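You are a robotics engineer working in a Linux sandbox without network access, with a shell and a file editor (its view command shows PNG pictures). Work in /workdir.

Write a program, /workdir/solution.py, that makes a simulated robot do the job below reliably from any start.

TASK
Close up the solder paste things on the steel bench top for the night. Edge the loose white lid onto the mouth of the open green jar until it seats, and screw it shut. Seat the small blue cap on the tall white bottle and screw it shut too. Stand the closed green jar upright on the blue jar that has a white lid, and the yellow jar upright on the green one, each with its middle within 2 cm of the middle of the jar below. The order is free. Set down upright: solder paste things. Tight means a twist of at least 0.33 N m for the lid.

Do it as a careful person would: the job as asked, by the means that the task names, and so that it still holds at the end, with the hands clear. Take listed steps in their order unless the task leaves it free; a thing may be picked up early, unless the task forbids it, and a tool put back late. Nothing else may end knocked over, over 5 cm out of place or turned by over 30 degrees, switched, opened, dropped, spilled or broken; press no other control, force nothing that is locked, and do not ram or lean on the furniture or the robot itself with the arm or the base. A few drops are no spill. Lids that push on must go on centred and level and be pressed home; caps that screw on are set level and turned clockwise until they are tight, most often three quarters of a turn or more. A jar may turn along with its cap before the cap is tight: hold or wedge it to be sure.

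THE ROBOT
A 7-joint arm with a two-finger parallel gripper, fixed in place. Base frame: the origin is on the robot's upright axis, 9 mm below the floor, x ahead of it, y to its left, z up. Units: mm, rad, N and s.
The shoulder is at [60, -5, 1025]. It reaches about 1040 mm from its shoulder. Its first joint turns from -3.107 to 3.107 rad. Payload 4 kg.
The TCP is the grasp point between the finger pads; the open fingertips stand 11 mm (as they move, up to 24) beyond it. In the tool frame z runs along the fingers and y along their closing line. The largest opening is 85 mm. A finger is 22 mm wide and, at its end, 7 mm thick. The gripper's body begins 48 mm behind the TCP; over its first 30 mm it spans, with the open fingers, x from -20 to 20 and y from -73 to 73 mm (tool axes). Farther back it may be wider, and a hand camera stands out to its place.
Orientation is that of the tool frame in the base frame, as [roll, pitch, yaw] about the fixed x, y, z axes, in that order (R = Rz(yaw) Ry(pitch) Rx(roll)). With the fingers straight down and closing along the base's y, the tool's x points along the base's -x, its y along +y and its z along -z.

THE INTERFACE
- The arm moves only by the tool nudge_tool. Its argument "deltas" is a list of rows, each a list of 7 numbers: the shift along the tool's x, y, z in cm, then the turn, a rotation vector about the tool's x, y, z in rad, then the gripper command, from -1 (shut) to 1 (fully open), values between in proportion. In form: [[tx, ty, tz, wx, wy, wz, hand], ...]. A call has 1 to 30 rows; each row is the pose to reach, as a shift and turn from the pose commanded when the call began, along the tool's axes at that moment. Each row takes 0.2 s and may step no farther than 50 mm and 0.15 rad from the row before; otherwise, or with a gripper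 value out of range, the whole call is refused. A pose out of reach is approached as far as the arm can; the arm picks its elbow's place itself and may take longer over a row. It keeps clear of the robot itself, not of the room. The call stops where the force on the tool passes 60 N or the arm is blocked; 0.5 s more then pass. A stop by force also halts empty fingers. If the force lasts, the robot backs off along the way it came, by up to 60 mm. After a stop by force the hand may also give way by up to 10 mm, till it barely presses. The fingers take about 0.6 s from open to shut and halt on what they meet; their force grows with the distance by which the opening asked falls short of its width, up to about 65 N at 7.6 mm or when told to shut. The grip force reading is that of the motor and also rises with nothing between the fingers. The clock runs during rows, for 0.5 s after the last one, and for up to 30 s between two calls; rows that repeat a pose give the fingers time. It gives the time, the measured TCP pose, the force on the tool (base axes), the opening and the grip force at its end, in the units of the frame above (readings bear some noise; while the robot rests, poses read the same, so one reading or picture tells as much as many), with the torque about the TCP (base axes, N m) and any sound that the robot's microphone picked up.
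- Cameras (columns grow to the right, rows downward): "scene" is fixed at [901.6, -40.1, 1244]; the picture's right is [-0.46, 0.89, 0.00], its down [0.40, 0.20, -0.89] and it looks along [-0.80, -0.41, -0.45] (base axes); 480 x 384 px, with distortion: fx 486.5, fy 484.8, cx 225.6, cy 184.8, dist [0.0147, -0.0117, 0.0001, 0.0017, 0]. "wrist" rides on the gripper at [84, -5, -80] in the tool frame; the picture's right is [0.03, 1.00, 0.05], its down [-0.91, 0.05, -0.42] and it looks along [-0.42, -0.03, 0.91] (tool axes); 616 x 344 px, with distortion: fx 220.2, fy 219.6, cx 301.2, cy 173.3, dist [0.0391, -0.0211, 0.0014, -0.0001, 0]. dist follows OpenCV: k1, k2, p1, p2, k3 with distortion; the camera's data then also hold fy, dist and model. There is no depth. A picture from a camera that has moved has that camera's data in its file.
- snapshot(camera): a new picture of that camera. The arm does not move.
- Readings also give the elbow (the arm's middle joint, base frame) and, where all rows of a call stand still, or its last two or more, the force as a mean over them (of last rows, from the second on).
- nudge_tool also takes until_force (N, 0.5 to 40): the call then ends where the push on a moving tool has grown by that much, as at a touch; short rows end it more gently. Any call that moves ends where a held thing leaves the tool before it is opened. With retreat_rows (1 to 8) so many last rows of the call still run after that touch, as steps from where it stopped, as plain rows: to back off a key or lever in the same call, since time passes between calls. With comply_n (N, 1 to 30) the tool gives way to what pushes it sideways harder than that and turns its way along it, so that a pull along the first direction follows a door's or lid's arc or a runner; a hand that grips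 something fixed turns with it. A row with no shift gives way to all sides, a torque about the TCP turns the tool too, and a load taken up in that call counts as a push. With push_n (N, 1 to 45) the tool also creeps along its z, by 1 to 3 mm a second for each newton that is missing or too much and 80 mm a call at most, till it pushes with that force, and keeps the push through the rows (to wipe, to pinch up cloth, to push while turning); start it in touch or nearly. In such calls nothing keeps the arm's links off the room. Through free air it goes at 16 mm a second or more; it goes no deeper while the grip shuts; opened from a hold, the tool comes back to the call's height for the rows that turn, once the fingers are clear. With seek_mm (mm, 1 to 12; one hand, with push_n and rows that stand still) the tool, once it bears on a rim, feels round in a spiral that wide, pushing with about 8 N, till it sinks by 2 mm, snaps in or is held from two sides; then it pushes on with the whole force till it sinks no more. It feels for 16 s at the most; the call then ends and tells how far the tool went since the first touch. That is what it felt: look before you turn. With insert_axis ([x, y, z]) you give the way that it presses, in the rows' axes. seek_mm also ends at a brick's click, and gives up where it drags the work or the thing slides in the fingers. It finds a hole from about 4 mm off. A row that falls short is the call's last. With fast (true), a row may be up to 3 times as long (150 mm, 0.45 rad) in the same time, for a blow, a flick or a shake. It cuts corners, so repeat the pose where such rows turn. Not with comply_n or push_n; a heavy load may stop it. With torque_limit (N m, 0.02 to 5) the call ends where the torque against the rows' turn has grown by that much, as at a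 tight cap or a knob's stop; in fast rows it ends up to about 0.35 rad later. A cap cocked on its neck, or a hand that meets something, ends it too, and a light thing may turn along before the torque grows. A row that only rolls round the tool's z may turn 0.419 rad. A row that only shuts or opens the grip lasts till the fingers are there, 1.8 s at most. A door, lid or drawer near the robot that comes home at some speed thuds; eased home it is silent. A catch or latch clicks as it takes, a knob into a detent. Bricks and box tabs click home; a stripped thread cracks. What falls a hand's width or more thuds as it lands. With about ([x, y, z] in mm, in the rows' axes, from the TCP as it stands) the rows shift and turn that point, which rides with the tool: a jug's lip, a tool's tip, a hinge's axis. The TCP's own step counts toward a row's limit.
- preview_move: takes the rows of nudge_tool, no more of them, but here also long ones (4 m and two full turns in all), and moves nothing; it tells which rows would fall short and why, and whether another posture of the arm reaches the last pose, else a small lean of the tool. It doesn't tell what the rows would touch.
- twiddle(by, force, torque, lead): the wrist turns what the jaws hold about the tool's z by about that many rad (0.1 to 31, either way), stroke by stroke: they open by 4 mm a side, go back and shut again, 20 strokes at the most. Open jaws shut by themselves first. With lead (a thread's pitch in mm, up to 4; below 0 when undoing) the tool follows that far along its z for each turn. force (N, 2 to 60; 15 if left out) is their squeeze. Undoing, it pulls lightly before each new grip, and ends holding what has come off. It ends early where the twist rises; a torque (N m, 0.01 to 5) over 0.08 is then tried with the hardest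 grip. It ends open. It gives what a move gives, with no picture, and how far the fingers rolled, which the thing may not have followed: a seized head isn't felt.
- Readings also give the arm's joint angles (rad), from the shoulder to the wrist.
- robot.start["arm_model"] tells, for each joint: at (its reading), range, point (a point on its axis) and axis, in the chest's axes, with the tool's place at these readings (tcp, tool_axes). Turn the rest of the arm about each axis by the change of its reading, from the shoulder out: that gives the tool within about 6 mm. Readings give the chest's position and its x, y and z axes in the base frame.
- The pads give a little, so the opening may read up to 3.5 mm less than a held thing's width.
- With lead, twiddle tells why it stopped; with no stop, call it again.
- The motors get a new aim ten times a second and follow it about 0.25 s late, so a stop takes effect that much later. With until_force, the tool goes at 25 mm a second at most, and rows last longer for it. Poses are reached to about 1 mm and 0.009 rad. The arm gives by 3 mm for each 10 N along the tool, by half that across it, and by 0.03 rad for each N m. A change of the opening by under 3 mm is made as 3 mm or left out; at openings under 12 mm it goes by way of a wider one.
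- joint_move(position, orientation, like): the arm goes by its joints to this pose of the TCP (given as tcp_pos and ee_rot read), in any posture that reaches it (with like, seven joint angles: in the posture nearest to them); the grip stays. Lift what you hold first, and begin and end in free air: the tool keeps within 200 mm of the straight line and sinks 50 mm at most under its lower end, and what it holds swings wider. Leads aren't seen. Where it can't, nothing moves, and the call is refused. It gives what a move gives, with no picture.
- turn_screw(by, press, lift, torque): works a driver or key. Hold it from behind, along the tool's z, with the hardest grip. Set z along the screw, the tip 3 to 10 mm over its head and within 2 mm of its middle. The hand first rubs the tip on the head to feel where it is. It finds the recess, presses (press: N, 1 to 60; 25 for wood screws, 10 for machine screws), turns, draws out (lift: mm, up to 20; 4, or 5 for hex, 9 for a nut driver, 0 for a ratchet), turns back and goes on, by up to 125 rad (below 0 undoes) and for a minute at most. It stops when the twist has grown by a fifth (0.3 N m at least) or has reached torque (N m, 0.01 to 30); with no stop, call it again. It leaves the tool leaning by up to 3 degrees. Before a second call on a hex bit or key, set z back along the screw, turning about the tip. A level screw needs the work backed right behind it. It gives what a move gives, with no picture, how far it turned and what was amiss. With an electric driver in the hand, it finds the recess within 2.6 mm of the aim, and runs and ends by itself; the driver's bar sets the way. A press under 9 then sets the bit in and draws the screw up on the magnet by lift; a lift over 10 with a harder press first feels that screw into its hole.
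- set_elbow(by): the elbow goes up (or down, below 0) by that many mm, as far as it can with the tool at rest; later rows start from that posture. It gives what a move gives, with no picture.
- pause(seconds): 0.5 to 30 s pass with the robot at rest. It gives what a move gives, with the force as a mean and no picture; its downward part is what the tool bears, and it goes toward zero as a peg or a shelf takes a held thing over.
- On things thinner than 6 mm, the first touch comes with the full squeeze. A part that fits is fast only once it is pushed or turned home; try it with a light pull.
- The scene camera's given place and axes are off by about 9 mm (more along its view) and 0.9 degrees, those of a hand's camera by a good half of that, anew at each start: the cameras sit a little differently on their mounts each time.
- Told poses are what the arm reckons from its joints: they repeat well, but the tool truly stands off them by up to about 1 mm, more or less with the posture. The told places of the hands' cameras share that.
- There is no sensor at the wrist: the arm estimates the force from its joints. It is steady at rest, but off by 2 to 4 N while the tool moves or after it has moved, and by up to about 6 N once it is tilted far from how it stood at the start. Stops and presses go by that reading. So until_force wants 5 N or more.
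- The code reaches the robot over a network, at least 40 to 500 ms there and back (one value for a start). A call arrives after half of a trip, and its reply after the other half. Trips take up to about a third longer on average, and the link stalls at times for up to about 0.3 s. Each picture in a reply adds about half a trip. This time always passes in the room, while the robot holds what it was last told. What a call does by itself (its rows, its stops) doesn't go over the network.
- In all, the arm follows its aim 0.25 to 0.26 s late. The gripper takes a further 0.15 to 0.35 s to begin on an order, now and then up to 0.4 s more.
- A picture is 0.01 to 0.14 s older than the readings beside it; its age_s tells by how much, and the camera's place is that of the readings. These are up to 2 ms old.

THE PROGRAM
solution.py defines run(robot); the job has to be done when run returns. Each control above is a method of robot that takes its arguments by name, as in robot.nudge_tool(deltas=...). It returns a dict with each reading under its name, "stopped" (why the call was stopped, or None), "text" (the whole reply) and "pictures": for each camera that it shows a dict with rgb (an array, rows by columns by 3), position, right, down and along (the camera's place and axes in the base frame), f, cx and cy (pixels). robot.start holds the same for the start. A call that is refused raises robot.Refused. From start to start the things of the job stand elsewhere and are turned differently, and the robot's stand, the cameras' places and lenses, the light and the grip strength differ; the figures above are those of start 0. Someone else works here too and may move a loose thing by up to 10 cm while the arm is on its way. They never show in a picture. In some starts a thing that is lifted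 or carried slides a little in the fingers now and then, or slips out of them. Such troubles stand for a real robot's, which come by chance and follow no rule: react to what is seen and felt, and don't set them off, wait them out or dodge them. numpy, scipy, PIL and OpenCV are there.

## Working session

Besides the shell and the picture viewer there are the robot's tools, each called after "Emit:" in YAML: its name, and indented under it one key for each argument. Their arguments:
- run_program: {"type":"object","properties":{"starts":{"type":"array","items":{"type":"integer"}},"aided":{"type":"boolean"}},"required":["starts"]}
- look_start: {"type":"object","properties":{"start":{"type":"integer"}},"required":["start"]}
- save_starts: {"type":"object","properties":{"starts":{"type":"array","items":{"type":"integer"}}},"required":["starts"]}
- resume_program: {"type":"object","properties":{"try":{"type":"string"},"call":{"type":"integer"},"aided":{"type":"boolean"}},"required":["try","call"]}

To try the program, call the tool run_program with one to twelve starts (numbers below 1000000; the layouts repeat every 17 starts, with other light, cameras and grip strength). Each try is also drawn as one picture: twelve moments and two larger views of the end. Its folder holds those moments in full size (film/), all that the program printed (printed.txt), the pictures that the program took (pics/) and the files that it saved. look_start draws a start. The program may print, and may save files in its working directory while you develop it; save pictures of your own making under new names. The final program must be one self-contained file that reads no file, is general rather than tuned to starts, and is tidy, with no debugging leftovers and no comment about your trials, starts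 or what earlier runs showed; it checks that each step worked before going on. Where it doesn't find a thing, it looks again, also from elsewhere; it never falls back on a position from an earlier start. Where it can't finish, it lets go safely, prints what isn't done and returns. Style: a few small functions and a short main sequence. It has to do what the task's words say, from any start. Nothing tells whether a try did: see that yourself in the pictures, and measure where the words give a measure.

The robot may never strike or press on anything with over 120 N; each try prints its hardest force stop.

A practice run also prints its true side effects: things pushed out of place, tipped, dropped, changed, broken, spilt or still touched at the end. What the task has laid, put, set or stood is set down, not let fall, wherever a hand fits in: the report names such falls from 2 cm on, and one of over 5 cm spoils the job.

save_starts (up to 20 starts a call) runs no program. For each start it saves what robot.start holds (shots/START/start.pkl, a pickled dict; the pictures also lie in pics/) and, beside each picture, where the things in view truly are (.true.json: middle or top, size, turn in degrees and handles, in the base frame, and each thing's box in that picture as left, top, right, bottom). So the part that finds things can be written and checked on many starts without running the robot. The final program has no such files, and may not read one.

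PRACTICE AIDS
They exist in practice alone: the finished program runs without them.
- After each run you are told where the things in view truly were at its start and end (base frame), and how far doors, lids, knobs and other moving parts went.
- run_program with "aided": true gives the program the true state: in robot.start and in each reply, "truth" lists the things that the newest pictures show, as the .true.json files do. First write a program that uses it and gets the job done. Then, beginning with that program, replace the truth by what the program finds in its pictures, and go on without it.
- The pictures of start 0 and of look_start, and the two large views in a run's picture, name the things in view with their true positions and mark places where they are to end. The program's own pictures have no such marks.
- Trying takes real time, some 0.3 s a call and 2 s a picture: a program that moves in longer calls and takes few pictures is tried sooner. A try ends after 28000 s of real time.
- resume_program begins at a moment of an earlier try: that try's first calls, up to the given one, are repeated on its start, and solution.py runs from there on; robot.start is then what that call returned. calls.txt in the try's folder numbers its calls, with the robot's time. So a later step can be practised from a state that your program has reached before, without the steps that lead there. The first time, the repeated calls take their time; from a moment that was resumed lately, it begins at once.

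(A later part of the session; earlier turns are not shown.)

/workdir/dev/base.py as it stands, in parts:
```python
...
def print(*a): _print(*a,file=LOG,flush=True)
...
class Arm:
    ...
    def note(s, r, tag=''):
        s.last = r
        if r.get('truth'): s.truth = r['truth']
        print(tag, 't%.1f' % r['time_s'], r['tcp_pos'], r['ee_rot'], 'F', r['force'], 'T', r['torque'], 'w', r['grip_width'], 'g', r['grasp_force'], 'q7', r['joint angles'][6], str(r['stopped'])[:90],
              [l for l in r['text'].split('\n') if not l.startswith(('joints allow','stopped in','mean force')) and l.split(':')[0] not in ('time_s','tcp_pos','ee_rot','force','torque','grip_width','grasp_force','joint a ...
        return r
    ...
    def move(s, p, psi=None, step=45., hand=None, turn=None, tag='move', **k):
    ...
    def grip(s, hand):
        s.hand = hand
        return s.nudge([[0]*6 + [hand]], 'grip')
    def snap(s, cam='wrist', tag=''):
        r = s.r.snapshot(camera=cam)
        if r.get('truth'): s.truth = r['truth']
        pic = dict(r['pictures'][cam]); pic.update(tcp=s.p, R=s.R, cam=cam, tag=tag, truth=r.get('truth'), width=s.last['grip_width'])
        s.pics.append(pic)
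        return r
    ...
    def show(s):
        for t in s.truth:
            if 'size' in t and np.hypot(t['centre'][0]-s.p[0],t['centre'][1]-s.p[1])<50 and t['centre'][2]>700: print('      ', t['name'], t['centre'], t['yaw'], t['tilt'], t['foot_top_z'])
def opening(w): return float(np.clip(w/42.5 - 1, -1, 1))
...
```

```bash
cd /workdir && for s in 13 1 2 6; do grep -v "^move" runs/014_start$s/log.txt | cut -c1-330; done
```

```text
air back [0.04, -0.03, 0.0, 0.13, 0.11]
air fwd [0.04, 0.05, 0.06, 0.0, 0.16]
air 0.06 False turn 0.31 T 0.05 F [-0.8, -0.3, -0.7] t 19.2
air 0.1 True turn 0.20 T 0.13 F [0.7, -0.7, -0.2] t 20.6
air 0.15 False turn 0.30 T 0.02 F [0.1, -0.1, 0.7] t 22.0
air 0.2 False turn 0.30 T 0.15 F [0.6, 0.8, 1.7] t 23.3
grip t26.9 [381.1, -377.3, 936.3] [3.138, -0.004, -1.164] F [-0.5, 1.5, 0.7] T [-0.13, -0.02, 0.02] w 59.5 g 47.8 q7 -0.506 None []
       solder paste jar [382.0, -378.0, 892.0] 176.0 0 [853.0, 930.0]
       lid [382.0, -378.0, 926.0] -138.0 0 [918.0, 934.0]
ramp -0.76:-0.03 -0.72:0.05 -0.68:0.16 -0.64:0.00 -0.60:0.12 -0.56:0.16 -0.52:0.02 -0.48:-0.03 -0.44:0.07 -0.40:0.06 -0.36:-0.01 -0.32:0.17 -0.29:0.12 -0.25:0.08 -0.21:-0.04 -0.17:0.29 -0.13:0.18 -0.09:0.32 -0.05:0.12 -0.01:0.37 0.02:0.53 0.06:0.45 0.11:0.54 0.15:0.49 0.19:0.49 [1.3, -0.7, 43.1]
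decay [0.45, 0.44, 0.42, 0.42, 0.4, 0.39]
       solder paste jar [381.0, -379.0, 892.0] 165.0 0 [853.0, 930.0]
       lid [381.0, -379.0, 926.0] 165.0 0 [918.0, 934.0]
  before -0.09
load 0.3 True turn 0.03 T -0.01 F [-1.0, 2.4, 2.1] t 65.1
  before 0.01
load 0.4 True turn 0.13 T 0.17 F [-0.8, 2.1, 0.6] t 68.7
  before 0.36
load 0.5 False turn 0.29 T 0.51 F [2.4, -0.7, 42.2] t 72.2
grip t76.2 [381.2, -378.5, 935.5] [3.138, -0.024, -1.817] F [1.1, 1.0, -0.2] T [-0.16, 0.14, -0.02] w 85.3 g 0.0 q7 -1.042 None []
air back [-0.07, -0.05, -0.07, -0.06, -0.08]
air fwd [-0.11, -0.08, 0.0, -0.05, -0.09]
air 0.06 True turn 0.26 T -0.06 F [0.5, -1.2, -1.6] t 18.3
air 0.1 False turn 0.29 T -0.15 F [-0.9, -0.4, -2.7] t 19.5
air 0.15 False turn 0.30 T -0.07 F [-1.3, 0.2, -3.0] t 20.6
air 0.2 False turn 0.30 T -0.13 F [-0.9, -1.0, -0.9] t 21.8
grip t25.3 [526.0, -71.9, 841.7] [-3.14, -0.004, -0.458] F [-1.1, -0.5, -1.6] T [0.03, 0.04, -0.07] w 53.3 g 87.1 q7 -1.049 None []
       solder paste jar [526.0, -71.0, 801.0] -138.0 0 [766.0, 835.0]
       lid [526.0, -71.0, 831.0] -92.0 0 [824.0, 839.0]
ramp -0.75:0.05 -0.72:0.02 -0.68:-0.05 -0.63:0.01 -0.59:-0.03 -0.55:0.01 -0.52:0.02 -0.48:-0.03 -0.43:-0.08 -0.39:-0.04 -0.35:-0.06 -0.32:-0.07 -0.28:0.05 -0.23:0.08 -0.19:0.16 -0.16:0.11 -0.12:0.13 -0.08:0.17 -0.04:0.17 0.00:0.12 0.03:0.45 0.07:0.44 0.11:0.44 0.15:0.41 0.19:0.38 [-0.2, 0.2, 44.5]
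decay [0.36, 0.36, 0.36, 0.4, 0.39, 0.37]
       solder paste jar [526.0, -72.0, 801.0] -149.0 0 [766.0, 835.0]
       lid [526.0, -72.0, 831.0] -149.0 0 [824.0, 838.0]
  before -0.04
load 0.3 True turn 0.06 T -0.12 F [-3.5, -0.3, 1.2] t 58.5
  before -0.14
load 0.4 True turn 0.12 T 0.05 F [-3.7, 0.0, -0.9] t 61.8
  before -0.05
load 0.5 False turn 0.29 T 0.47 F [-0.9, -0.9, 45.7] t 65.5
grip t69.5 [525.4, -72.7, 841.6] [-3.138, -0.006, -1.103] F [-1.1, -0.6, -1.8] T [0.18, -0.14, -0.03] w 85.3 g 0.0 q7 -1.51 None []
air back [0.14, 0.15, 0.13, 0.11, 0.05]
air fwd [0.12, 0.16, 0.14, 0.13, 0.04]
air 0.06 True turn 0.17 T 0.11 F [-0.4, -2.0, -1.4] t 23.1
air 0.1 False turn 0.30 T 0.21 F [-1.1, -1.9, -0.6] t 24.5
air 0.15 False turn 0.30 T 0.12 F [-1.7, -0.5, -0.9] t 26.0
air 0.2 False turn 0.30 T 0.14 F [-1.0, -0.5, -2.3] t 27.4
grip t31.9 [585.7, -62.8, 842.6] [3.141, -0.002, -0.421] F [-0.3, 0.1, -0.6] T [0.06, -0.14, 0.14] w 53.5 g 40.5 q7 -0.66 None []
       solder paste jar [586.0, -62.0, 801.0] -158.0 0 [766.0, 836.0]
       lid [586.0, -62.0, 832.0] -112.0 0 [825.0, 840.0]
ramp -0.75:0.12 -0.71:0.11 -0.67:0.18 -0.63:0.19 -0.59:0.13 -0.55:0.12 -0.51:0.14 -0.47:0.12 -0.43:0.27 -0.40:0.23 -0.36:0.19 -0.32:0.24 -0.28:0.17 -0.24:0.18 -0.19:0.21 -0.15:0.22 -0.11:0.20 -0.07:0.28 -0.03:0.25 0.00:0.25 0.04:0.45 0.07:0.51 0.12:0.28 0.16:0.40 0.19:0.42 [-2.7, -1.3, 43.7]
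decay [0.44, 0.4, 0.4, 0.37, 0.36, 0.34]
       solder paste jar [586.0, -62.0, 801.0] -167.0 0 [766.0, 836.0]
       lid [586.0, -62.0, 832.0] -167.0 0 [825.0, 839.0]
  before 0.16
load 0.3 True turn 0.25 T 0.08 F [-3.8, -0.3, -0.2] t 77.5
  before 0.08
load 0.4 True turn 0.23 T 0.22 F [-1.8, -0.6, 2.4] t 81.8
  before 0.13
load 0.5 False turn 0.29 T 0.4 F [-1.9, -2.5, 46.9] t 86.1
grip t90.5 [586.5, -63.2, 835.6] [-3.141, -0.01, -1.396] F [-0.1, -2.4, -0.1] T [0.42, -0.02, 0.17] w 85.2 g 0.1 q7 -1.414 None []
air back [0.02, -0.08, 0.09, 0.02, -0.11]
air fwd [0.07, -0.09, -0.04, -0.05, -0.05]
air 0.06 True turn 0.01 T -0.15 F [-1.0, -0.4, 0.0] t 20.3
air 0.1 True turn 0.06 T -0.01 F [1.2, -2.4, 1.5] t 21.5
air 0.15 False turn 0.30 T -0.1 F [0.1, -3.8, 1.8] t 22.8
air 0.2 True turn 0.21 T 0.03 F [-1.0, -1.5, 2.1] t 24.3
grip t29.1 [428.7, -330.6, 950.9] [-3.134, 0.002, -1.032] F [0.1, -0.9, 3.7] T [0.22, 0.11, 0.03] w 60.4 g 78.0 q7 -0.454 None []
       solder paste jar [429.0, -331.0, 905.0] -178.0 0 [866.0, 944.0]
       lid [429.0, -331.0, 940.0] -132.0 0 [932.0, 948.0]
ramp -0.76:-0.03 -0.72:-0.03 -0.68:0.20 -0.64:0.16 -0.59:-0.01 -0.55:-0.21 -0.51:0.12 -0.47:0.07 -0.43:0.00 -0.40:0.17 -0.36:-0.04 -0.32:0.02 -0.28:0.08 -0.24:0.08 -0.20:0.20 -0.16:0.20 -0.12:0.15 -0.08:0.21 -0.04:0.19 -0.01:0.42 0.03:0.39 0.07:0.44 0.11:0.41 0.15:0.47 0.19:0.29 [1.2, -1.5, 39.9]
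decay [0.34, 0.35, 0.34, 0.35, 0.34, 0.32]
       solder paste jar [429.0, -329.0, 905.0] 168.0 0 [866.0, 944.0]
       lid [429.0, -329.0, 939.0] 168.0 0 [931.0, 947.0]
  before -0.21
load 0.3 True turn 0.02 T -0.07 F [-1.5, -0.2, 2.8] t 69.9
  before -0.19
load 0.4 True turn 0.07 T -0.07 F [-2.6, 0.1, 1.5] t 73.5
  before -0.09
load 0.5 True turn 0.17 T -0.03 F [-1.1, -1.3, 0.7] t 77.2
  before 0.02
load 0.6 True turn 0.21 T -0.04 F [-2.6, 0.2, 2.8] t 81.2
  before 0.03
load 0.7 False turn 0.28 T 0.32 F [0.7, -1.5, 44.4] t 85.3
grip t89.4 [428.7, -325.6, 950.7] [-3.133, 0.017, -1.962] F [1.0, -1.8, 2.4] T [0.13, 0.12, -0.02] w 85.2 g 0.1 q7 -1.208 None []
```

```bash
cd /workdir && grep -n "" runs/013_start1/calls.txt | sed -n '1,3p;196,206p' | cut -c1-160; cat > dev/e10.py <<'E'
def run(robot):
    a = Arm(robot)
    def go(rows,dz=0,**k):
        r=robot.nudge_tool(deltas=[[0,0,dz/10,0,0,d,a.hand] for d in rows],**k); a.last=r
        if 'crack' in r['text'] or r['stopped']: print(r['text'])
        return r
    psi=a.psi; p=a.p
    def regrip():
        go([0]*8,push_n=8,comply_n=1); p=a.p; a.grip(opening(54)); a.move(p,psi); a.move(p,psi)
        print('idle',np.mean([go([0])['torque'][2] for i in range(6)])); a.grip(-1)
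    a.note(robot.set_elbow(by=0),'elb') if 0 else 0
    for push,extra in ((20,0),(32,0),(45,0),(45,4),(20,12)):
        regrip()
        go([0]*8,push_n=push,comply_n=1)
        if extra: go([0,0],dz=extra,**({'comply_n':1} if push==45 else {}))
        print(push,extra,a.p,a.last['force'],a.last['torque'])
        T=[go([.05])['torque'][2] for i in range(10)]; print(T,np.mean(T[3:]),a.p,a.last['force'],a.last['torque'],a.last['ee_rot'])
        a.snap(); a.show()
    go([0]*8,push_n=8,comply_n=1); a.grip(1); a.move(a.p+[0,0,50])
    print(a.last['elbow'],a.last['joint angles']); a.note(robot.set_elbow(by=300),'elb'); print(a.last['elbow'],a.last['joint angles'])
    a.note(robot.set_elbow(by=300),'elb'); print(a.last['elbow'],a.last['joint angles'])
    for i in range(4): a.move(a.p+[0,0,20]); print(a.last['elbow'],a.last['joint angles'])
E
cat dev/base.py dev/e10.py > solution.py
```

```text
1:1 11.2 s joint_move
2:2 12.0 s nudge_tool
3:3 13.1 s pause
196:196 286.3 s nudge_tool
197:197 288.4 s nudge_tool
198:198 290.0 s nudge_tool
199:199 291.0 s nudge_tool
200:200 292.1 s nudge_tool
201:201 296.7 s nudge_tool
202:202 298.4 s nudge_tool
203:203 299.4 s pause
204:204 299.5 s snapshot
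205:205 300.9 s nudge_tool
206:206 301.9 s nudge_tool
```

```bash
cd /workdir && cat dev/sol.py
```

```text
"""Cap the bottle, close the green jar, and stack the green and yellow jars on the blue one.

A pose is (x, y, z, yaw, tilt, lean). At zero angles the fingers point down and the camera is on
the side away from the robot; tilt tips the hand sideways, lean tips it about the closing line.
"""
import itertools

import cv2
import numpy as np
from scipy.optimize import least_squares
from scipy.spatial import cKDTree
from scipy.spatial.transform import Rotation

SHOULDER = np.array([60., -5., 1025.])
UPPER_ARM, FOREARM, HAND_LENGTH, REACH = 421, 314, 310, 720
FINGERS_DOWN = Rotation.from_euler('x', np.pi)
UP = np.array([0., 0., 1.])
YAWS = np.linspace(-2.75, 2.75, 45)
CIRCLE = np.array([[np.cos(a), np.sin(a), 0] for a in np.arange(48) * np.pi / 24])
NOMINAL_BENCH = 792     # all sizes scale with the bench's height
MARGIN = 25             # room wanted around the hand
STROKE = 1.5            # turn between two grips on a lid
TIGHT, SNUG = .33, .48  # the twist asked for, and the twist aimed at

# Height, radius of the top, radius of the body, depth of the grip, and the colours of some
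# circles on the thing, as (radius, depth under the top, colour, percentage that shows it).
SHAPES = {
    'yellow jar': (75, 27.6, 33, 12, [(18, 0, 'white', 75), (33, 22, 'yellow', 12)]),
    'blue jar': (75, 27.6, 33, 12, [(18, 0, 'white', 75), (33, 22, 'blue', 12)]),
    'green jar': (75, 27.6, 33, 12, [(18, 0, 'white', 75), (33, 22, 'green', 12)]),
    'open jar': (71.5, 23.5, 33, 12, [(22, 6, 'green', 75)]),
    'bottle': (200, 15.5, 46, 18, [(36, 45, 'white', 75), (18, 24, 'blue', 12)]),
    'cap': (21.8, 19.8, 20, 18, [(12, 0, 'blue', 75)]),
    'lid': (14.8, 27.6, 28, 11.5, [(18, 0, 'white', 75)]),
}
SEAT_DEPTH = {'lid': 8, 'cap': 15}


class Trouble(Exception):
    """A step did not work out."""


class Thing:
    """An upright round thing; foot is the middle of its underside."""

    def __init__(self, name, scale, foot):
        self.scale, self.foot = scale, np.array(foot, float)
        self.become(name)

    def become(self, name):
        self.name, self.colours = name, SHAPES[name][4]
        self.height, self.radius, self.girth, self.grip_depth = self.scale * np.array(SHAPES[name][:4])

    @property
    def top(self):
        return self.foot + self.height * UP


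# ---------------------------------------------------------------- seeing

class View:
    """A wrist picture in logarithmic, white-balanced tones, and its projection."""

    def __init__(self, picture, pose, mount):
        self.picture, self.tool = picture, axes(pose)
        self.lens = np.array([[picture['f'], 0, picture['cx']], [0, picture['fy'], picture['cy']], [0, 0, 1]])
        rgb = np.float32(picture['rgb'])
        maps = cv2.initUndistortRectifyMap(self.lens, np.array(picture['dist']), None, self.lens,
                                           rgb.shape[1::-1], cv2.CV_32F)
        tone = np.log(cv2.remap(rgb, *maps, cv2.INTER_CUBIC, borderMode=cv2.BORDER_REPLICATE).clip(0) + 25)
        self.tone = tone - np.median(tone - tone.mean(2, keepdims=True), (0, 1)) - np.median(tone)
        self.remount(mount)
        self.clear = np.ones(rgb.shape[:2], np.uint8)
        finger = np.array([[13, 38, 14], [13, 53, 14], [-13, 38, 14], [22, 78, -40], [22, 35, -48], [-22, 10, -48]])
        for side in (-1, 1):
            outline = self.pixel(pose[:3] + self.tool.apply(finger * [1, side, 1]))
            cv2.fillConvexPoly(self.clear, cv2.convexHull(np.int32(outline)), 0)

    def remount(self, mount):
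        """Correct the camera's told place by a shift and a turn in the tool's axes."""
        turn = Rotation.from_rotvec(self.tool.apply(mount[3:]))
        self.eye = np.float32(self.picture['position'] + self.tool.apply(mount[:3]))
        self.matrix = np.float32(self.lens @ turn.apply([self.picture[k] for k in ('right', 'down', 'along')]))

    def pixel(self, points):
        ray = (points - self.eye) @ self.matrix.T
        return np.float32(ray[..., :2] / np.maximum(ray[..., 2:], .01))

    def sample(self, image, points):
        return cv2.remap(image, self.pixel(points), None, cv2.INTER_LINEAR)

    def rings(self, middle, cells, step, radii):
        """For each radius, how much of a circle shows around each place of a level grid."""
        plane = self.matrix @ np.c_[[step, 0, 0], [0, step, 0], middle - self.eye - cells * step * (1 - UP)]
        warp = dict(M=plane, dsize=(2 * cells + 1,) * 2, flags=cv2.WARP_INVERSE_MAP | cv2.INTER_CUBIC)
        tone = cv2.warpPerspective(self.tone, borderMode=cv2.BORDER_REPLICATE, **warp)
        gx, gy = (cv2.Sobel(tone, -1, *order, scale=1 / 8) for order in ((1, 0), (0, 1)))
        xx, yy, xy = (cv2.transform(a, np.ones((1, 3))) for a in (gx * gx, gy * gy, gx * gy))
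        weight = cv2.warpPerspective(self.clear, **warp) / (cv2.dilate(xx + yy, None, iterations=int(1.2 / step)) + 4e-5 * step)
        y, x = step * (np.indices((2 * int(max(radii) / step) + 7,) * 2) - int(max(radii) / step) - 3)
        kernels = [np.exp(2j * np.arctan2(y, x) - ((np.hypot(x, y) - r) / step) ** 2) for r in radii]
        return np.array([(cv2.filter2D((xx - yy) * weight, -1, k.real) + cv2.filter2D(2 * xy * weight, -1, k.imag))
                         / abs(k).sum() for k in kernels], np.float32)


def shows_colour(views, top, scale, radius, depth, colour, share):
    """Whether a circle on a thing with this top has the colour in most views."""
    depths = depth + np.arange(-6, 7, 2) * (depth > 0)
    points = top + scale * (radius * CIRCLE - depths[:, None, None] * UP)
    strengths = []
    for view in views:
        if view.sample(view.clear, points).mean() > .9:
            r, g, b = tone = np.moveaxis(view.sample(view.tone, points), 2, 0)
            strength = {'white': tone.min(0) - 2 * np.ptp(tone, axis=0) + .4, 'yellow': np.minimum(r, g) - b,
                        'blue': np.minimum(b - r, 3 * (b - g)), 'green': np.minimum(g - r, 2 * (g - b))}[colour]
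            strengths.append(np.percentile(strength.max(0), 100 - share))
    return bool(strengths) and np.median(strengths) > .07


def search(views, thing, others):
    """Score and foot of the likeliest place of the thing, at its height and clear of the others."""
    cells, step = 320, 2.5
    middle = np.r_[SHOULDER[:2], thing.top[2]]
    scores = [cv2.dilate(view.rings(middle, cells, step, [thing.radius])[0], None) for view in views]
    scores = cv2.blur(np.sort(scores, axis=0)[-4:].mean(0), (3, 3))
    while scores.max() > .55:
        _, score, _, peak = cv2.minMaxLoc(scores)
        cv2.circle(scores, peak, 14, 0, -1)
        top = middle + step * np.r_[np.subtract(peak, cells), 0]
        if (all(distance(top, other.top) > other.girth + 10 for other in others)
                and all(shows_colour(views, top, thing.scale, *circle) for circle in thing.colours)):
            return score, top - thing.height * UP
    return 0, None


def pinpoint(view, top, radius):
    """The middle of the rim of about this radius near top, or None where there is none."""
    cells, step, near = 130, .4, 45
    scores = view.rings(top, cells, step, radius + np.arange(-2.4, 2.5, step))
    scores = scores[:, cells - near:cells + near + 1, cells - near:cells + near + 1]
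    column, row = cv2.minMaxLoc((scores.clip(0) ** 2).sum(0))[3]
    if scores[:, row, column].max() < .35:
        return None
    return top + step * np.array([column - near, row - near, 0])


def edge_points(views):
    """Points in space on the edges that each view shares with the views before and after it."""
    features, found = [], []
    for view in views:
        soft = cv2.GaussianBlur(view.tone, (0, 0), 1.2)
        grey = soft.mean(2) + 5
        features.append(np.dstack([grey, 2 * (soft[..., 0] - soft[..., 1]), *np.gradient(4 * grey)]) * view.clear[..., None])
    depths = 1 / np.linspace(1 / 140, 1 / 900, 200, dtype=np.float32)
    for i in range(1, len(views) - 1):
        edges = cv2.Canny(*(np.int16(100 * features[i][..., k]) for k in (3, 2)), 6, 10, L2gradient=True)
        rows, columns = np.nonzero(edges * cv2.erode(views[i].clear, None, iterations=2))
        wanted = features[i][rows, columns, None]
        rays = np.float32(np.c_[columns, rows, np.ones(len(rows))]) @ np.linalg.inv(views[i].matrix).T
        points = views[i].eye + rays[:, None] * depths[:, None]
        misfit = sum(np.linalg.norm(views[j].sample(features[j], points) - wanted, axis=2) for j in (i - 1, i + 1))
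        misfit /= .1 + np.linalg.norm(wanted[..., 2:], axis=2)
        best = misfit.argmin(1)
        rival = np.where(abs(np.arange(len(depths)) - best[:, None]) > 4, misfit, np.inf).min(1)
        sure = misfit.min(1) < np.minimum(1, rival / 1.5)
        found.append(points[sure, best[sure]])
    return np.vstack(found)


def furniture(views, things, bench):
    """What stands on the bench besides the things, as columns (x, y, top, radius)."""
    points = edge_points(views)
    points = points[(points[:, 2] > bench + 15) & (distance(points, SHOULDER) < 900)]
    for thing in things:
        points = points[(distance(points, thing.top) > thing.girth + 18) | (points[:, 2] > thing.top[2] + 30)]
    points = points[cKDTree(points).query(points, 7)[0][:, -1] < 10]
    cells = np.unique(np.round(points[:, :2] / 8), axis=0) * 8
    around = cKDTree(points[:, :2]).query_ball_point(cells, 40)
    return np.array([[*cell, points[near, 2].max(), 0] for cell, near in zip(cells, around) if len(near) > 25]).reshape(-1, 4)


def fit_mount(views, thing):
    """The camera's error on its mount, from views of a thing whose height is known."""
    marks = [(view, pinpoint(view, thing.top, thing.radius)) for view in views]
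    marks = [(view, view.pixel(top)) for view, top in marks if top is not None]
    usual = np.array([4, 4, 4, .008, .008, .008])

    def misfit(guess):
        for view, _ in marks:
            view.remount(usual * guess[:6])
        return np.r_[np.ravel([view.pixel(thing.top + [*guess[6:], 0]) - pixel for view, pixel in marks]), .2 * guess[:6]]

    def slope(guess):
        return np.array([misfit(guess + .1 * e) - misfit(guess - .1 * e) for e in np.eye(8)]).T / .2

    fit = least_squares(misfit, np.zeros(8), slope, loss='soft_l1', f_scale=.5)
    return usual * fit.x[:6], np.abs(fit.fun[:-6]).reshape(-1, 2).max(1)


# ---------------------------------------------------------------- moving

def distance(a, b):
    """Distance seen from above."""
    return np.hypot(a[..., 0] - b[..., 0], a[..., 1] - b[..., 1])


def bearing(point):
    return np.arctan2(point[..., 1] - SHOULDER[1], point[..., 0] - SHOULDER[0])


def axes(pose):
    angles = np.stack([bearing(pose) + pose[..., 3], pose[..., 4], pose[..., 5]], -1)
    return Rotation.from_euler('ZXY', angles) * FINGERS_DOWN


def shifted(pose, shift):
    """The pose moved along the tool's own axes, without turning."""
    moved = np.array(pose, float)
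    moved[..., :3] += axes(pose).apply(shift)
    moved[..., 3] -= bearing(moved) - bearing(pose)
    return moved


def fingertip(width):
    """How far the fingertips stand beyond the TCP at this opening."""
    return np.interp(width, [0, 32, 60, 85], [24, 23, 19, 11])


def overreach(poses):
    """Roughly by how many mm the arm's length or its wrist's bend falls short of each pose."""
    along = axes(poses).apply(UP)
    wrist = poses[:, :3] - HAND_LENGTH * along - SHOULDER
    span = np.linalg.norm(wrist, axis=1)
    sag = np.arccos(np.clip((span ** 2 + FOREARM ** 2 - UPPER_ARM ** 2) / (2 * span * FOREARM), -1, 1))
    bend = np.arccos((wrist * along).sum(1) / span) - sag
    return np.maximum(span - REACH, 200 * (bend - 2)).clip(0)


class Arm:
    """The robot's controls, in poses."""

    def __init__(self, robot):
        self.robot, self.reading, self.opening = robot, robot.start, 85

    @property
    def pose(self):
        place = np.array(self.reading['tcp_pos'], float)
        heading, tilt, lean = (Rotation.from_euler('xyz', self.reading['ee_rot']) * FINGERS_DOWN).as_euler('ZXY')
        return np.r_[place, (heading - bearing(place) + np.pi) % (2 * np.pi) - np.pi, tilt, lean]

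    def nudge(self, rows, **options):
        """Run rows of shifts (mm) and turns in the tool's axes; returns why they stopped, if they did."""
        deltas = np.c_[np.multiply(rows, [.1, .1, .1, 1, 1, 1]), np.full(len(rows), self.opening / 42.5 - 1)]
        self.reading = self.robot.nudge_tool(deltas=deltas.tolist(), **options)
        return self.reading['stopped']

    def grip(self, opening):
        self.opening = min(opening, 85)
        self.nudge(np.zeros((1, 6)))

    def press(self, force):
        """Push down with this force, giving way to all sides."""
        self.nudge(np.zeros((8, 6)), push_n=force, comply_n=1)

    def move(self, goal, **options):
        """Go straight to the pose; returns why the arm stopped short, if it did."""
        for _ in range(4):
            start = self.pose
            count = int(np.linalg.norm((goal - start)[:3]) / 30 + abs(goal - start)[3:].sum() / .14) + 1
            path, into_tool = np.linspace(start, goal, count + 1)[1:31], axes(start).inv()
            rows = np.c_[into_tool.apply(path[:, :3] - start[:3]), (into_tool * axes(path)).as_rotvec()]
            if self.nudge(rows, **options) or count <= 30:
                break
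        return self.reading['stopped']

    def settle(self, goal):
        for _ in range(4):
            if np.all(abs(self.pose - goal) < [.4, .4, 1, .02, .006, .006]):
                break
            self.move(goal)

    def swing(self, goal):
        """Go to the pose by the joints, so that the elbow ends up on top."""
        try:
            self.reading = self.robot.joint_move(position=goal[:3].tolist(), orientation=axes(goal).as_euler('xyz').tolist(),
                                                 like=[float(bearing(goal)), 0, 0, 1.5, 0, 1.2, float(goal[3])])
        except self.robot.Refused:
            self.move(goal)


# ---------------------------------------------------------------- the work

class Worker(Arm):
    """The arm, with what it knows of the bench."""

    def __init__(self, robot):
        super().__init__(robot)
        self.things, self.held, self.bench = [], None, None
        self.columns, self.mount = np.zeros((0, 4)), np.zeros(6)
        self.survey_height = min(self.pose[2] + 20, 1220)
        self.camera = axes(self.pose).inv().apply(robot.start['pictures']['wrist']['position'] - self.pose[:3])

    def look(self):
        return View(self.robot.snapshot(camera='wrist')['pictures']['wrist'], self.pose, self.mount)

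    def risk(self, poses, width, load=None, ignore=()):
        """A cost for each pose that grows as the hand or its load gets near anything, or out of reach."""
        columns = [[*SHOULDER[:2], 0, 0], *self.columns[distance(self.columns, poses.mean(0)) < np.ptp(poses[:, :2], axis=0).sum() + 300]]
        for thing in self.things:
            if thing is not load and thing not in ignore:
                columns += [[*thing.top, thing.radius], [*(thing.top - 15 * UP), thing.girth]]
        columns, tool = np.array(columns), axes(poses)
        discs = [(0, 0, -48, 45), (-40, 0, -95, 24), (80, 0, -60, 28), (0, 0, -200, 50), (0, 0, -280, 55)]
        for side in (-1, 1):
            discs += [(0, side * (width / 2 + 2), fingertip(width), 12), (0, side * (width / 2 + 14), -15, 18), (62, side * 25, -150, 28)]
        discs = [(poses[:, :3] + tool.apply(disc[:3]) - np.outer(disc[3] * abs(poses[:, 5]), UP), disc[3]) for disc in discs]
        if load:
            discs.append((poses[:, :3] - grip_height(load) * UP, load.girth))
        cost = 100 * overreach(poses)
        for middle, radius in discs:
            gap = np.maximum(distance(middle[:, None], columns) - radius - columns[:, 3], middle[:, 2:] - columns[:, 2])
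            cost += (MARGIN - gap.min(1)).clip(0) ** 2
        return cost

    def travel(self, goal):
        """Go to the pose by the shortest way that keeps clear: up, across, perhaps nearer the robot, and down."""
        ends, routes = np.array([self.pose, goal]), []
        inward = (SHOULDER - ends[:, :3])[:, :2] / distance(ends, SHOULDER)[:, None]
        for height, *pulls in itertools.product(np.linspace(ends[:, 2].min(), self.survey_height, 9), (0, 50, 120), (0, 50, 120)):
            vias = np.c_[ends[:, :2] + inward * np.c_[pulls], np.maximum(ends[:, 2], height), ends[:, 3:]]
            routes.append(np.array([ends[0], *vias, goal]))
        best, lowest = None, np.inf
        for route in sorted(routes, key=length):
            if length(route) < lowest:
                poses = np.vstack([np.linspace(a, b, int(length([a, b]) / 15) + 2)[1:] for a, b in zip(route, route[1:])])
                cost = length(route) + self.risk(poses, self.reading['grip_width'], self.held).sum()
                best, lowest = (route, cost) if cost < lowest else (best, lowest)
        for before, pose in zip(best, best[1:]):
            if length([before, pose]) > 0 and self.move(pose):
                raise Trouble(f'the arm was stopped on its way: {self.reading["stopped"]}')
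            self.check_grip()

    def sweep(self, side):
        """Views of the bench from a zigzag arc around the robot."""
        poses = [np.r_[SHOULDER[:2] + (400 + 60 * (i % 2)) * np.array([np.cos(a), np.sin(a)]), self.survey_height, side * 1.57, -side * .45, 0]
                 for i, a in enumerate(np.radians(np.arange(-120, 25, 8) + 8 * side))]
        if distance(self.pose, poses[0]) > distance(self.pose, poses[-1]):
            poses.reverse()
        if self.things:
            self.travel(min(poses, key=lambda pose: distance(pose, self.pose)))
        self.swing(poses[0])
        views = []
        for pose in poses:
            self.move(pose)
            self.reading = self.robot.pause(seconds=.5)
            views.append(self.look())
        return views

    def identify(self, views, bench):
        """Find the six things and the furniture in the views; says whether all were found."""
        self.bench, self.things = bench, []
        for name in ('yellow jar', 'blue jar', 'open jar', 'bottle', 'cap', 'lid'):
            thing = Thing(name, bench / NOMINAL_BENCH, bench * UP)
            score, thing.foot = search(views, thing, self.things)
            if score:
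                self.things.append(thing)
        self.columns = furniture(views, self.things, bench)
        self.corners = np.array([thing.foot for thing in self.things])
        if len(self.things) < 6:
            raise Trouble(f'only these were found: {[thing.name for thing in self.things]}')

    def take_stock(self, side):
        """Find everything; feel the height of the blue jar and true up the camera on it."""
        views = self.sweep(side)
        heights = np.arange(.88, 1.13, .0125) * NOMINAL_BENCH
        self.identify(views, max(heights, key=lambda z: search(views, Thing('yellow jar', z / NOMINAL_BENCH, z * UP), [])[0]))
        jar = self.things[1]
        close = [self.look_down_on(jar)]
        for yaws in (YAWS[32:41], YAWS[18:27], YAWS[4:13]):
            poses = np.array([[*(jar.top + 50 * UP), yaw, 0, 0] for yaw in yaws])
            self.travel(poses[np.argmin(self.risk(poses, 85) + abs(yaws - yaws.mean()))])
            close.append(self.look())
        tops = [pinpoint(view, jar.top, jar.radius) for view in close]
        if any(top is None for top in tops):
            raise Trouble('the blue jar is not where it was seen')
        above = np.r_[np.mean(tops[1:], axis=0) + 50 * UP, self.pose[3], 0, 0]
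        self.grip(0)
        self.move(above)
        touched = self.move(shifted(above, 55 * UP), until_force=6)
        top = self.pose[2] - fingertip(0)
        self.move(above)
        self.grip(85)
        jar.foot = np.r_[above[:2], top - jar.height]
        mount, misfit = fit_mount(close + views, jar)
        if not touched or misfit[:4].max() > 2:
            raise Trouble('the views of the blue jar do not agree')
        self.mount = mount
        for view in views:
            view.remount(mount)
        self.identify(views, top / (1 + SHAPES['blue jar'][0] / NOMINAL_BENCH))

    def look_down_on(self, thing):
        """A view with the camera straight above the thing."""
        heights = (135, 175, 215)
        poses = np.array([[*(thing.top + height * UP), yaw, 0, 0] for height in heights for yaw in YAWS[2:-2]])
        poses = shifted(poses, -self.camera - self.mount[:3])
        cost = self.risk(poses, self.reading['grip_width'], self.held) + poses[:, 2] + 5 * abs(poses[:, 3] - self.pose[3])
        self.travel(poses[cost.argmin()])
        self.reading = self.robot.pause(seconds=.5)
        return self.look()

    def locate(self, thing):
        """Bring the thing's place up to date, looking all over the bench if it has gone."""
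        for side in (1, -1, -1, 1, 1, -1):
            view = self.look_down_on(thing)
            top = pinpoint(view, thing.top, thing.radius)
            if top is not None and shows_colour([view], top, thing.scale, *thing.colours[0]):
                thing.foot[:2] = top[:2]
                if distance(top, view.eye) < 5:
                    return
            else:
                others = [other for other in self.things if other not in (thing, self.held) and other.top[2] > thing.foot[2] + 5]
                score, foot = search(self.sweep(side), thing, others)
                thing.foot = foot if score else thing.foot
        raise Trouble(f'the {thing.name} was not found')

    def check_grip(self):
        if self.held and abs(self.reading['grip_width'] - 2 * self.held.radius) > 7:
            lost, self.held = self.held, None
            lost.foot[2] = self.bench
            raise Trouble(f'the {lost.name} is not in the fingers')

    def pick(self, thing, destination, leans=(0,)):
        """Take the thing by its top, with a lean that suits both its place and its destination."""
        self.locate(thing)
        opening = 2 * thing.radius + 20
        options = []
        for lean in leans:
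            cost, pose = self.best_hold(thing, thing.foot, lean, opening)
            options.append((cost + self.best_hold(thing, destination, lean, opening)[0] + 100 * abs(lean), pose))
        pose = min(options, key=lambda option: option[0])[1]
        above = shifted(pose, -(thing.grip_depth + 20) * UP)
        self.grip(opening)
        self.travel(above)
        self.settle(above)
        top = pinpoint(self.look(), thing.top, thing.radius)
        if top is None or distance(top, thing.top) > 4:
            raise Trouble(f'the {thing.name} has moved')
        if self.move(pose, until_force=7):
            raise Trouble(f'the hand met something on its way to the {thing.name}')
        self.settle(pose)
        self.grip(0)
        self.held = thing
        self.check_grip()
        self.move(above)
        self.check_grip()

    def best_hold(self, thing, foot, lean, opening):
        """Cost and pose of the best way to hold the thing while it stands at foot."""
        poses = np.array([[*(foot + grip_height(thing) * UP), yaw, 0, lean] for yaw in YAWS])
        cost = sum(self.risk(p, opening, ignore=[thing]) for p in (poses, shifted(poses, -30 * UP)))
        cost += 3 * abs(YAWS - self.pose[3]) + 10 * np.cos(YAWS)
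        return cost.min(), poses[cost.argmin()]

    def set_down(self, foot):
        """Stand the held thing at foot, and let go once it bears there."""
        thing = self.held
        pose = self.best_hold(thing, foot, self.pose[5], 2 * thing.radius + 20)[1]
        above = shifted(pose, -25 * UP)
        self.travel(above)
        self.settle(above)
        touched = self.move(shifted(pose, 8 * UP), until_force=7)
        self.check_grip()
        if not touched or self.pose[2] > pose[2] + 12:
            raise Trouble(f'the {thing.name} found no footing')
        thing.foot = np.array(foot)
        self.let_go()

    def let_go(self):
        pose, self.held = self.pose, None
        self.grip(self.reading['grip_width'] + 20)
        self.move(shifted(pose, -35 * UP))
        self.grip(85)

    def best_stroke(self, vessel, foot, closure):
        """Cost and first pose of the best stroke for screwing the closure on the vessel at foot."""
        seat = foot + (vessel.height - SEAT_DEPTH[closure.name] * vessel.scale + grip_height(closure)) * UP
        poses = np.array([[*seat, yaw, 0, 0] for yaw in YAWS])
        cost = self.risk(poses, 2 * closure.radius + 20, ignore=[vessel, closure]) + 10 * (1 + np.cos(YAWS))
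        cost += 100 * overreach(shifted(poses, -25 * UP))
        count = round(STROKE / (YAWS[1] - YAWS[0]))
        worst = np.lib.stride_tricks.sliding_window_view(cost, count + 1).max(1)
        return worst.min(), poses[worst.argmin() + count]

    def free_spot(self, thing, closure=None):
        """A near place with room for the thing, and for closing it; amid the things' first places, so on the bench."""
        spots = np.random.default_rng(0).dirichlet([.5] * len(self.corners), 200) @ self.corners
        others = np.array([*self.columns, *([*other.top, other.girth] for other in self.things if other is not thing)])
        gaps = (distance(spots[:, None], others) - others[:, 3]).min(1) - thing.girth
        cost = (40 - gaps).clip(0) ** 2 + .1 * distance(spots, thing.foot)
        cost += [self.best_stroke(thing, spot, closure)[0] if closure else self.best_hold(thing, spot, self.pose[5], 85)[0] for spot in spots]
        return spots[cost.argmin()]

    def seat(self, vessel):
        """Lower the held closure onto the vessel's neck; returns the pose there."""
        closure = self.held
        self.locate(vessel)
        depth = SEAT_DEPTH[closure.name] * closure.scale
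        pose = self.best_stroke(vessel, vessel.foot, closure)[1]
        above = shifted(pose, -(depth + 12) * UP)
        self.travel(above)
        self.settle(above)
        touched = self.move(shifted(pose, 10 * UP), until_force=8)
        self.check_grip()
        if not touched or not -6 < self.pose[2] - pose[2] < .4 * depth:
            raise Trouble(f'the {closure.name} did not seat')
        return self.pose

    def regrip(self, yaw):
        """Open, turn the hand back to this yaw, and take hold again."""
        self.press(8)
        pose = np.r_[self.pose[:3], yaw, 0, 0]
        self.grip(2 * self.held.radius + 14)
        self.settle(pose)
        self.grip(0)
        self.check_grip()

    def tighten(self, idle):
        """Turn on in small steps and return the greatest twist. Only the push keeps the vessel from
        turning along, so the push grows until the twist is reached."""
        twists, push = [], 25
        self.press(push)
        level = self.pose[2]
        for _ in range(round(STROKE / .06)):
            sink = np.clip(.35 * (push - self.reading['force'][2]), -2, 3)
            self.nudge([[0, 0, sink, 0, 0, .06]])
            twists.append(self.reading['torque'][2] - idle)
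            if twists[-1] > SNUG or self.pose[2] < level - 5 or sum(twist > .17 for twist in twists) > 9:
                break
            if twists[-1] > .17 and push < 55:
                push += 10
                if push <= 45:
                    self.press(push)
        return max(twists)

    def screw(self, seated):
        """Screw the held closure down from the pose where it seated; returns the twist reached."""
        idle = []
        for _ in range(3):
            self.press(20)
            self.nudge(np.outer(np.arange(1, 9) / 8, [0, 0, 0, 0, 0, STROKE]), push_n=20, torque_limit=.6)
            idle.append(self.reading['torque'][2])
            self.regrip(seated[3])
        twist = self.tighten(np.median(idle))
        self.press(8)
        return twist


def grip_height(thing):
    """How high the TCP is over the foot of a thing that it holds."""
    return thing.height - thing.grip_depth + fingertip(2 * thing.radius)


def length(route):
    """Length of a way through poses, with turns counted at the camera's radius."""
    return np.linalg.norm(np.diff(route, axis=0) * [1, 1, 1, 100, 100, 100], axis=1).sum()


LEANS = (0, .15, -.15, .3, -.3, .45, -.45)


def close(worker, vessel, closure):
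    if worker.best_stroke(vessel, vessel.foot, closure)[0] > 150:
        spot = worker.free_spot(vessel, closure)
        worker.pick(vessel, spot, LEANS)
        worker.set_down(spot)
    worker.pick(closure, vessel.top)
    twist = worker.screw(worker.seat(vessel))
    vessel.foot[:2] = worker.pose[:2]
    worker.things.remove(closure)
    worker.let_go()
    print(f'The {closure.name} is on, with a twist of {twist:.2f} N m.')


def stack(worker, upper, lower):
    worker.pick(upper, lower.top, LEANS)
    worker.locate(lower)
    worker.set_down(lower.top)
    worker.locate(upper)
    print(f'The {upper.name} stands {distance(upper.top, lower.top):.0f} mm off the middle of the {lower.name}.')


def attempt(worker, step, *things):
    for _ in range(4):
        try:
            step(worker, *things)
            return True
        except Trouble as trouble:
            print(f'Trying again: {trouble}.')
            if worker.held:
                worker.move(shifted(worker.pose, -25 * UP))
                worker.set_down(worker.free_spot(worker.held))
            else:
                worker.let_go()
    return False


def run(robot):
    worker = Worker(robot)
    attempt(worker, Worker.take_stock, 1)
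    yellow, blue, green, bottle, cap, lid = worker.things
    attempt(worker, close, bottle, cap)
    attempt(worker, close, green, lid)
    green.become('green jar')
    attempt(worker, stack, green, blue)
    attempt(worker, stack, yellow, green)
```

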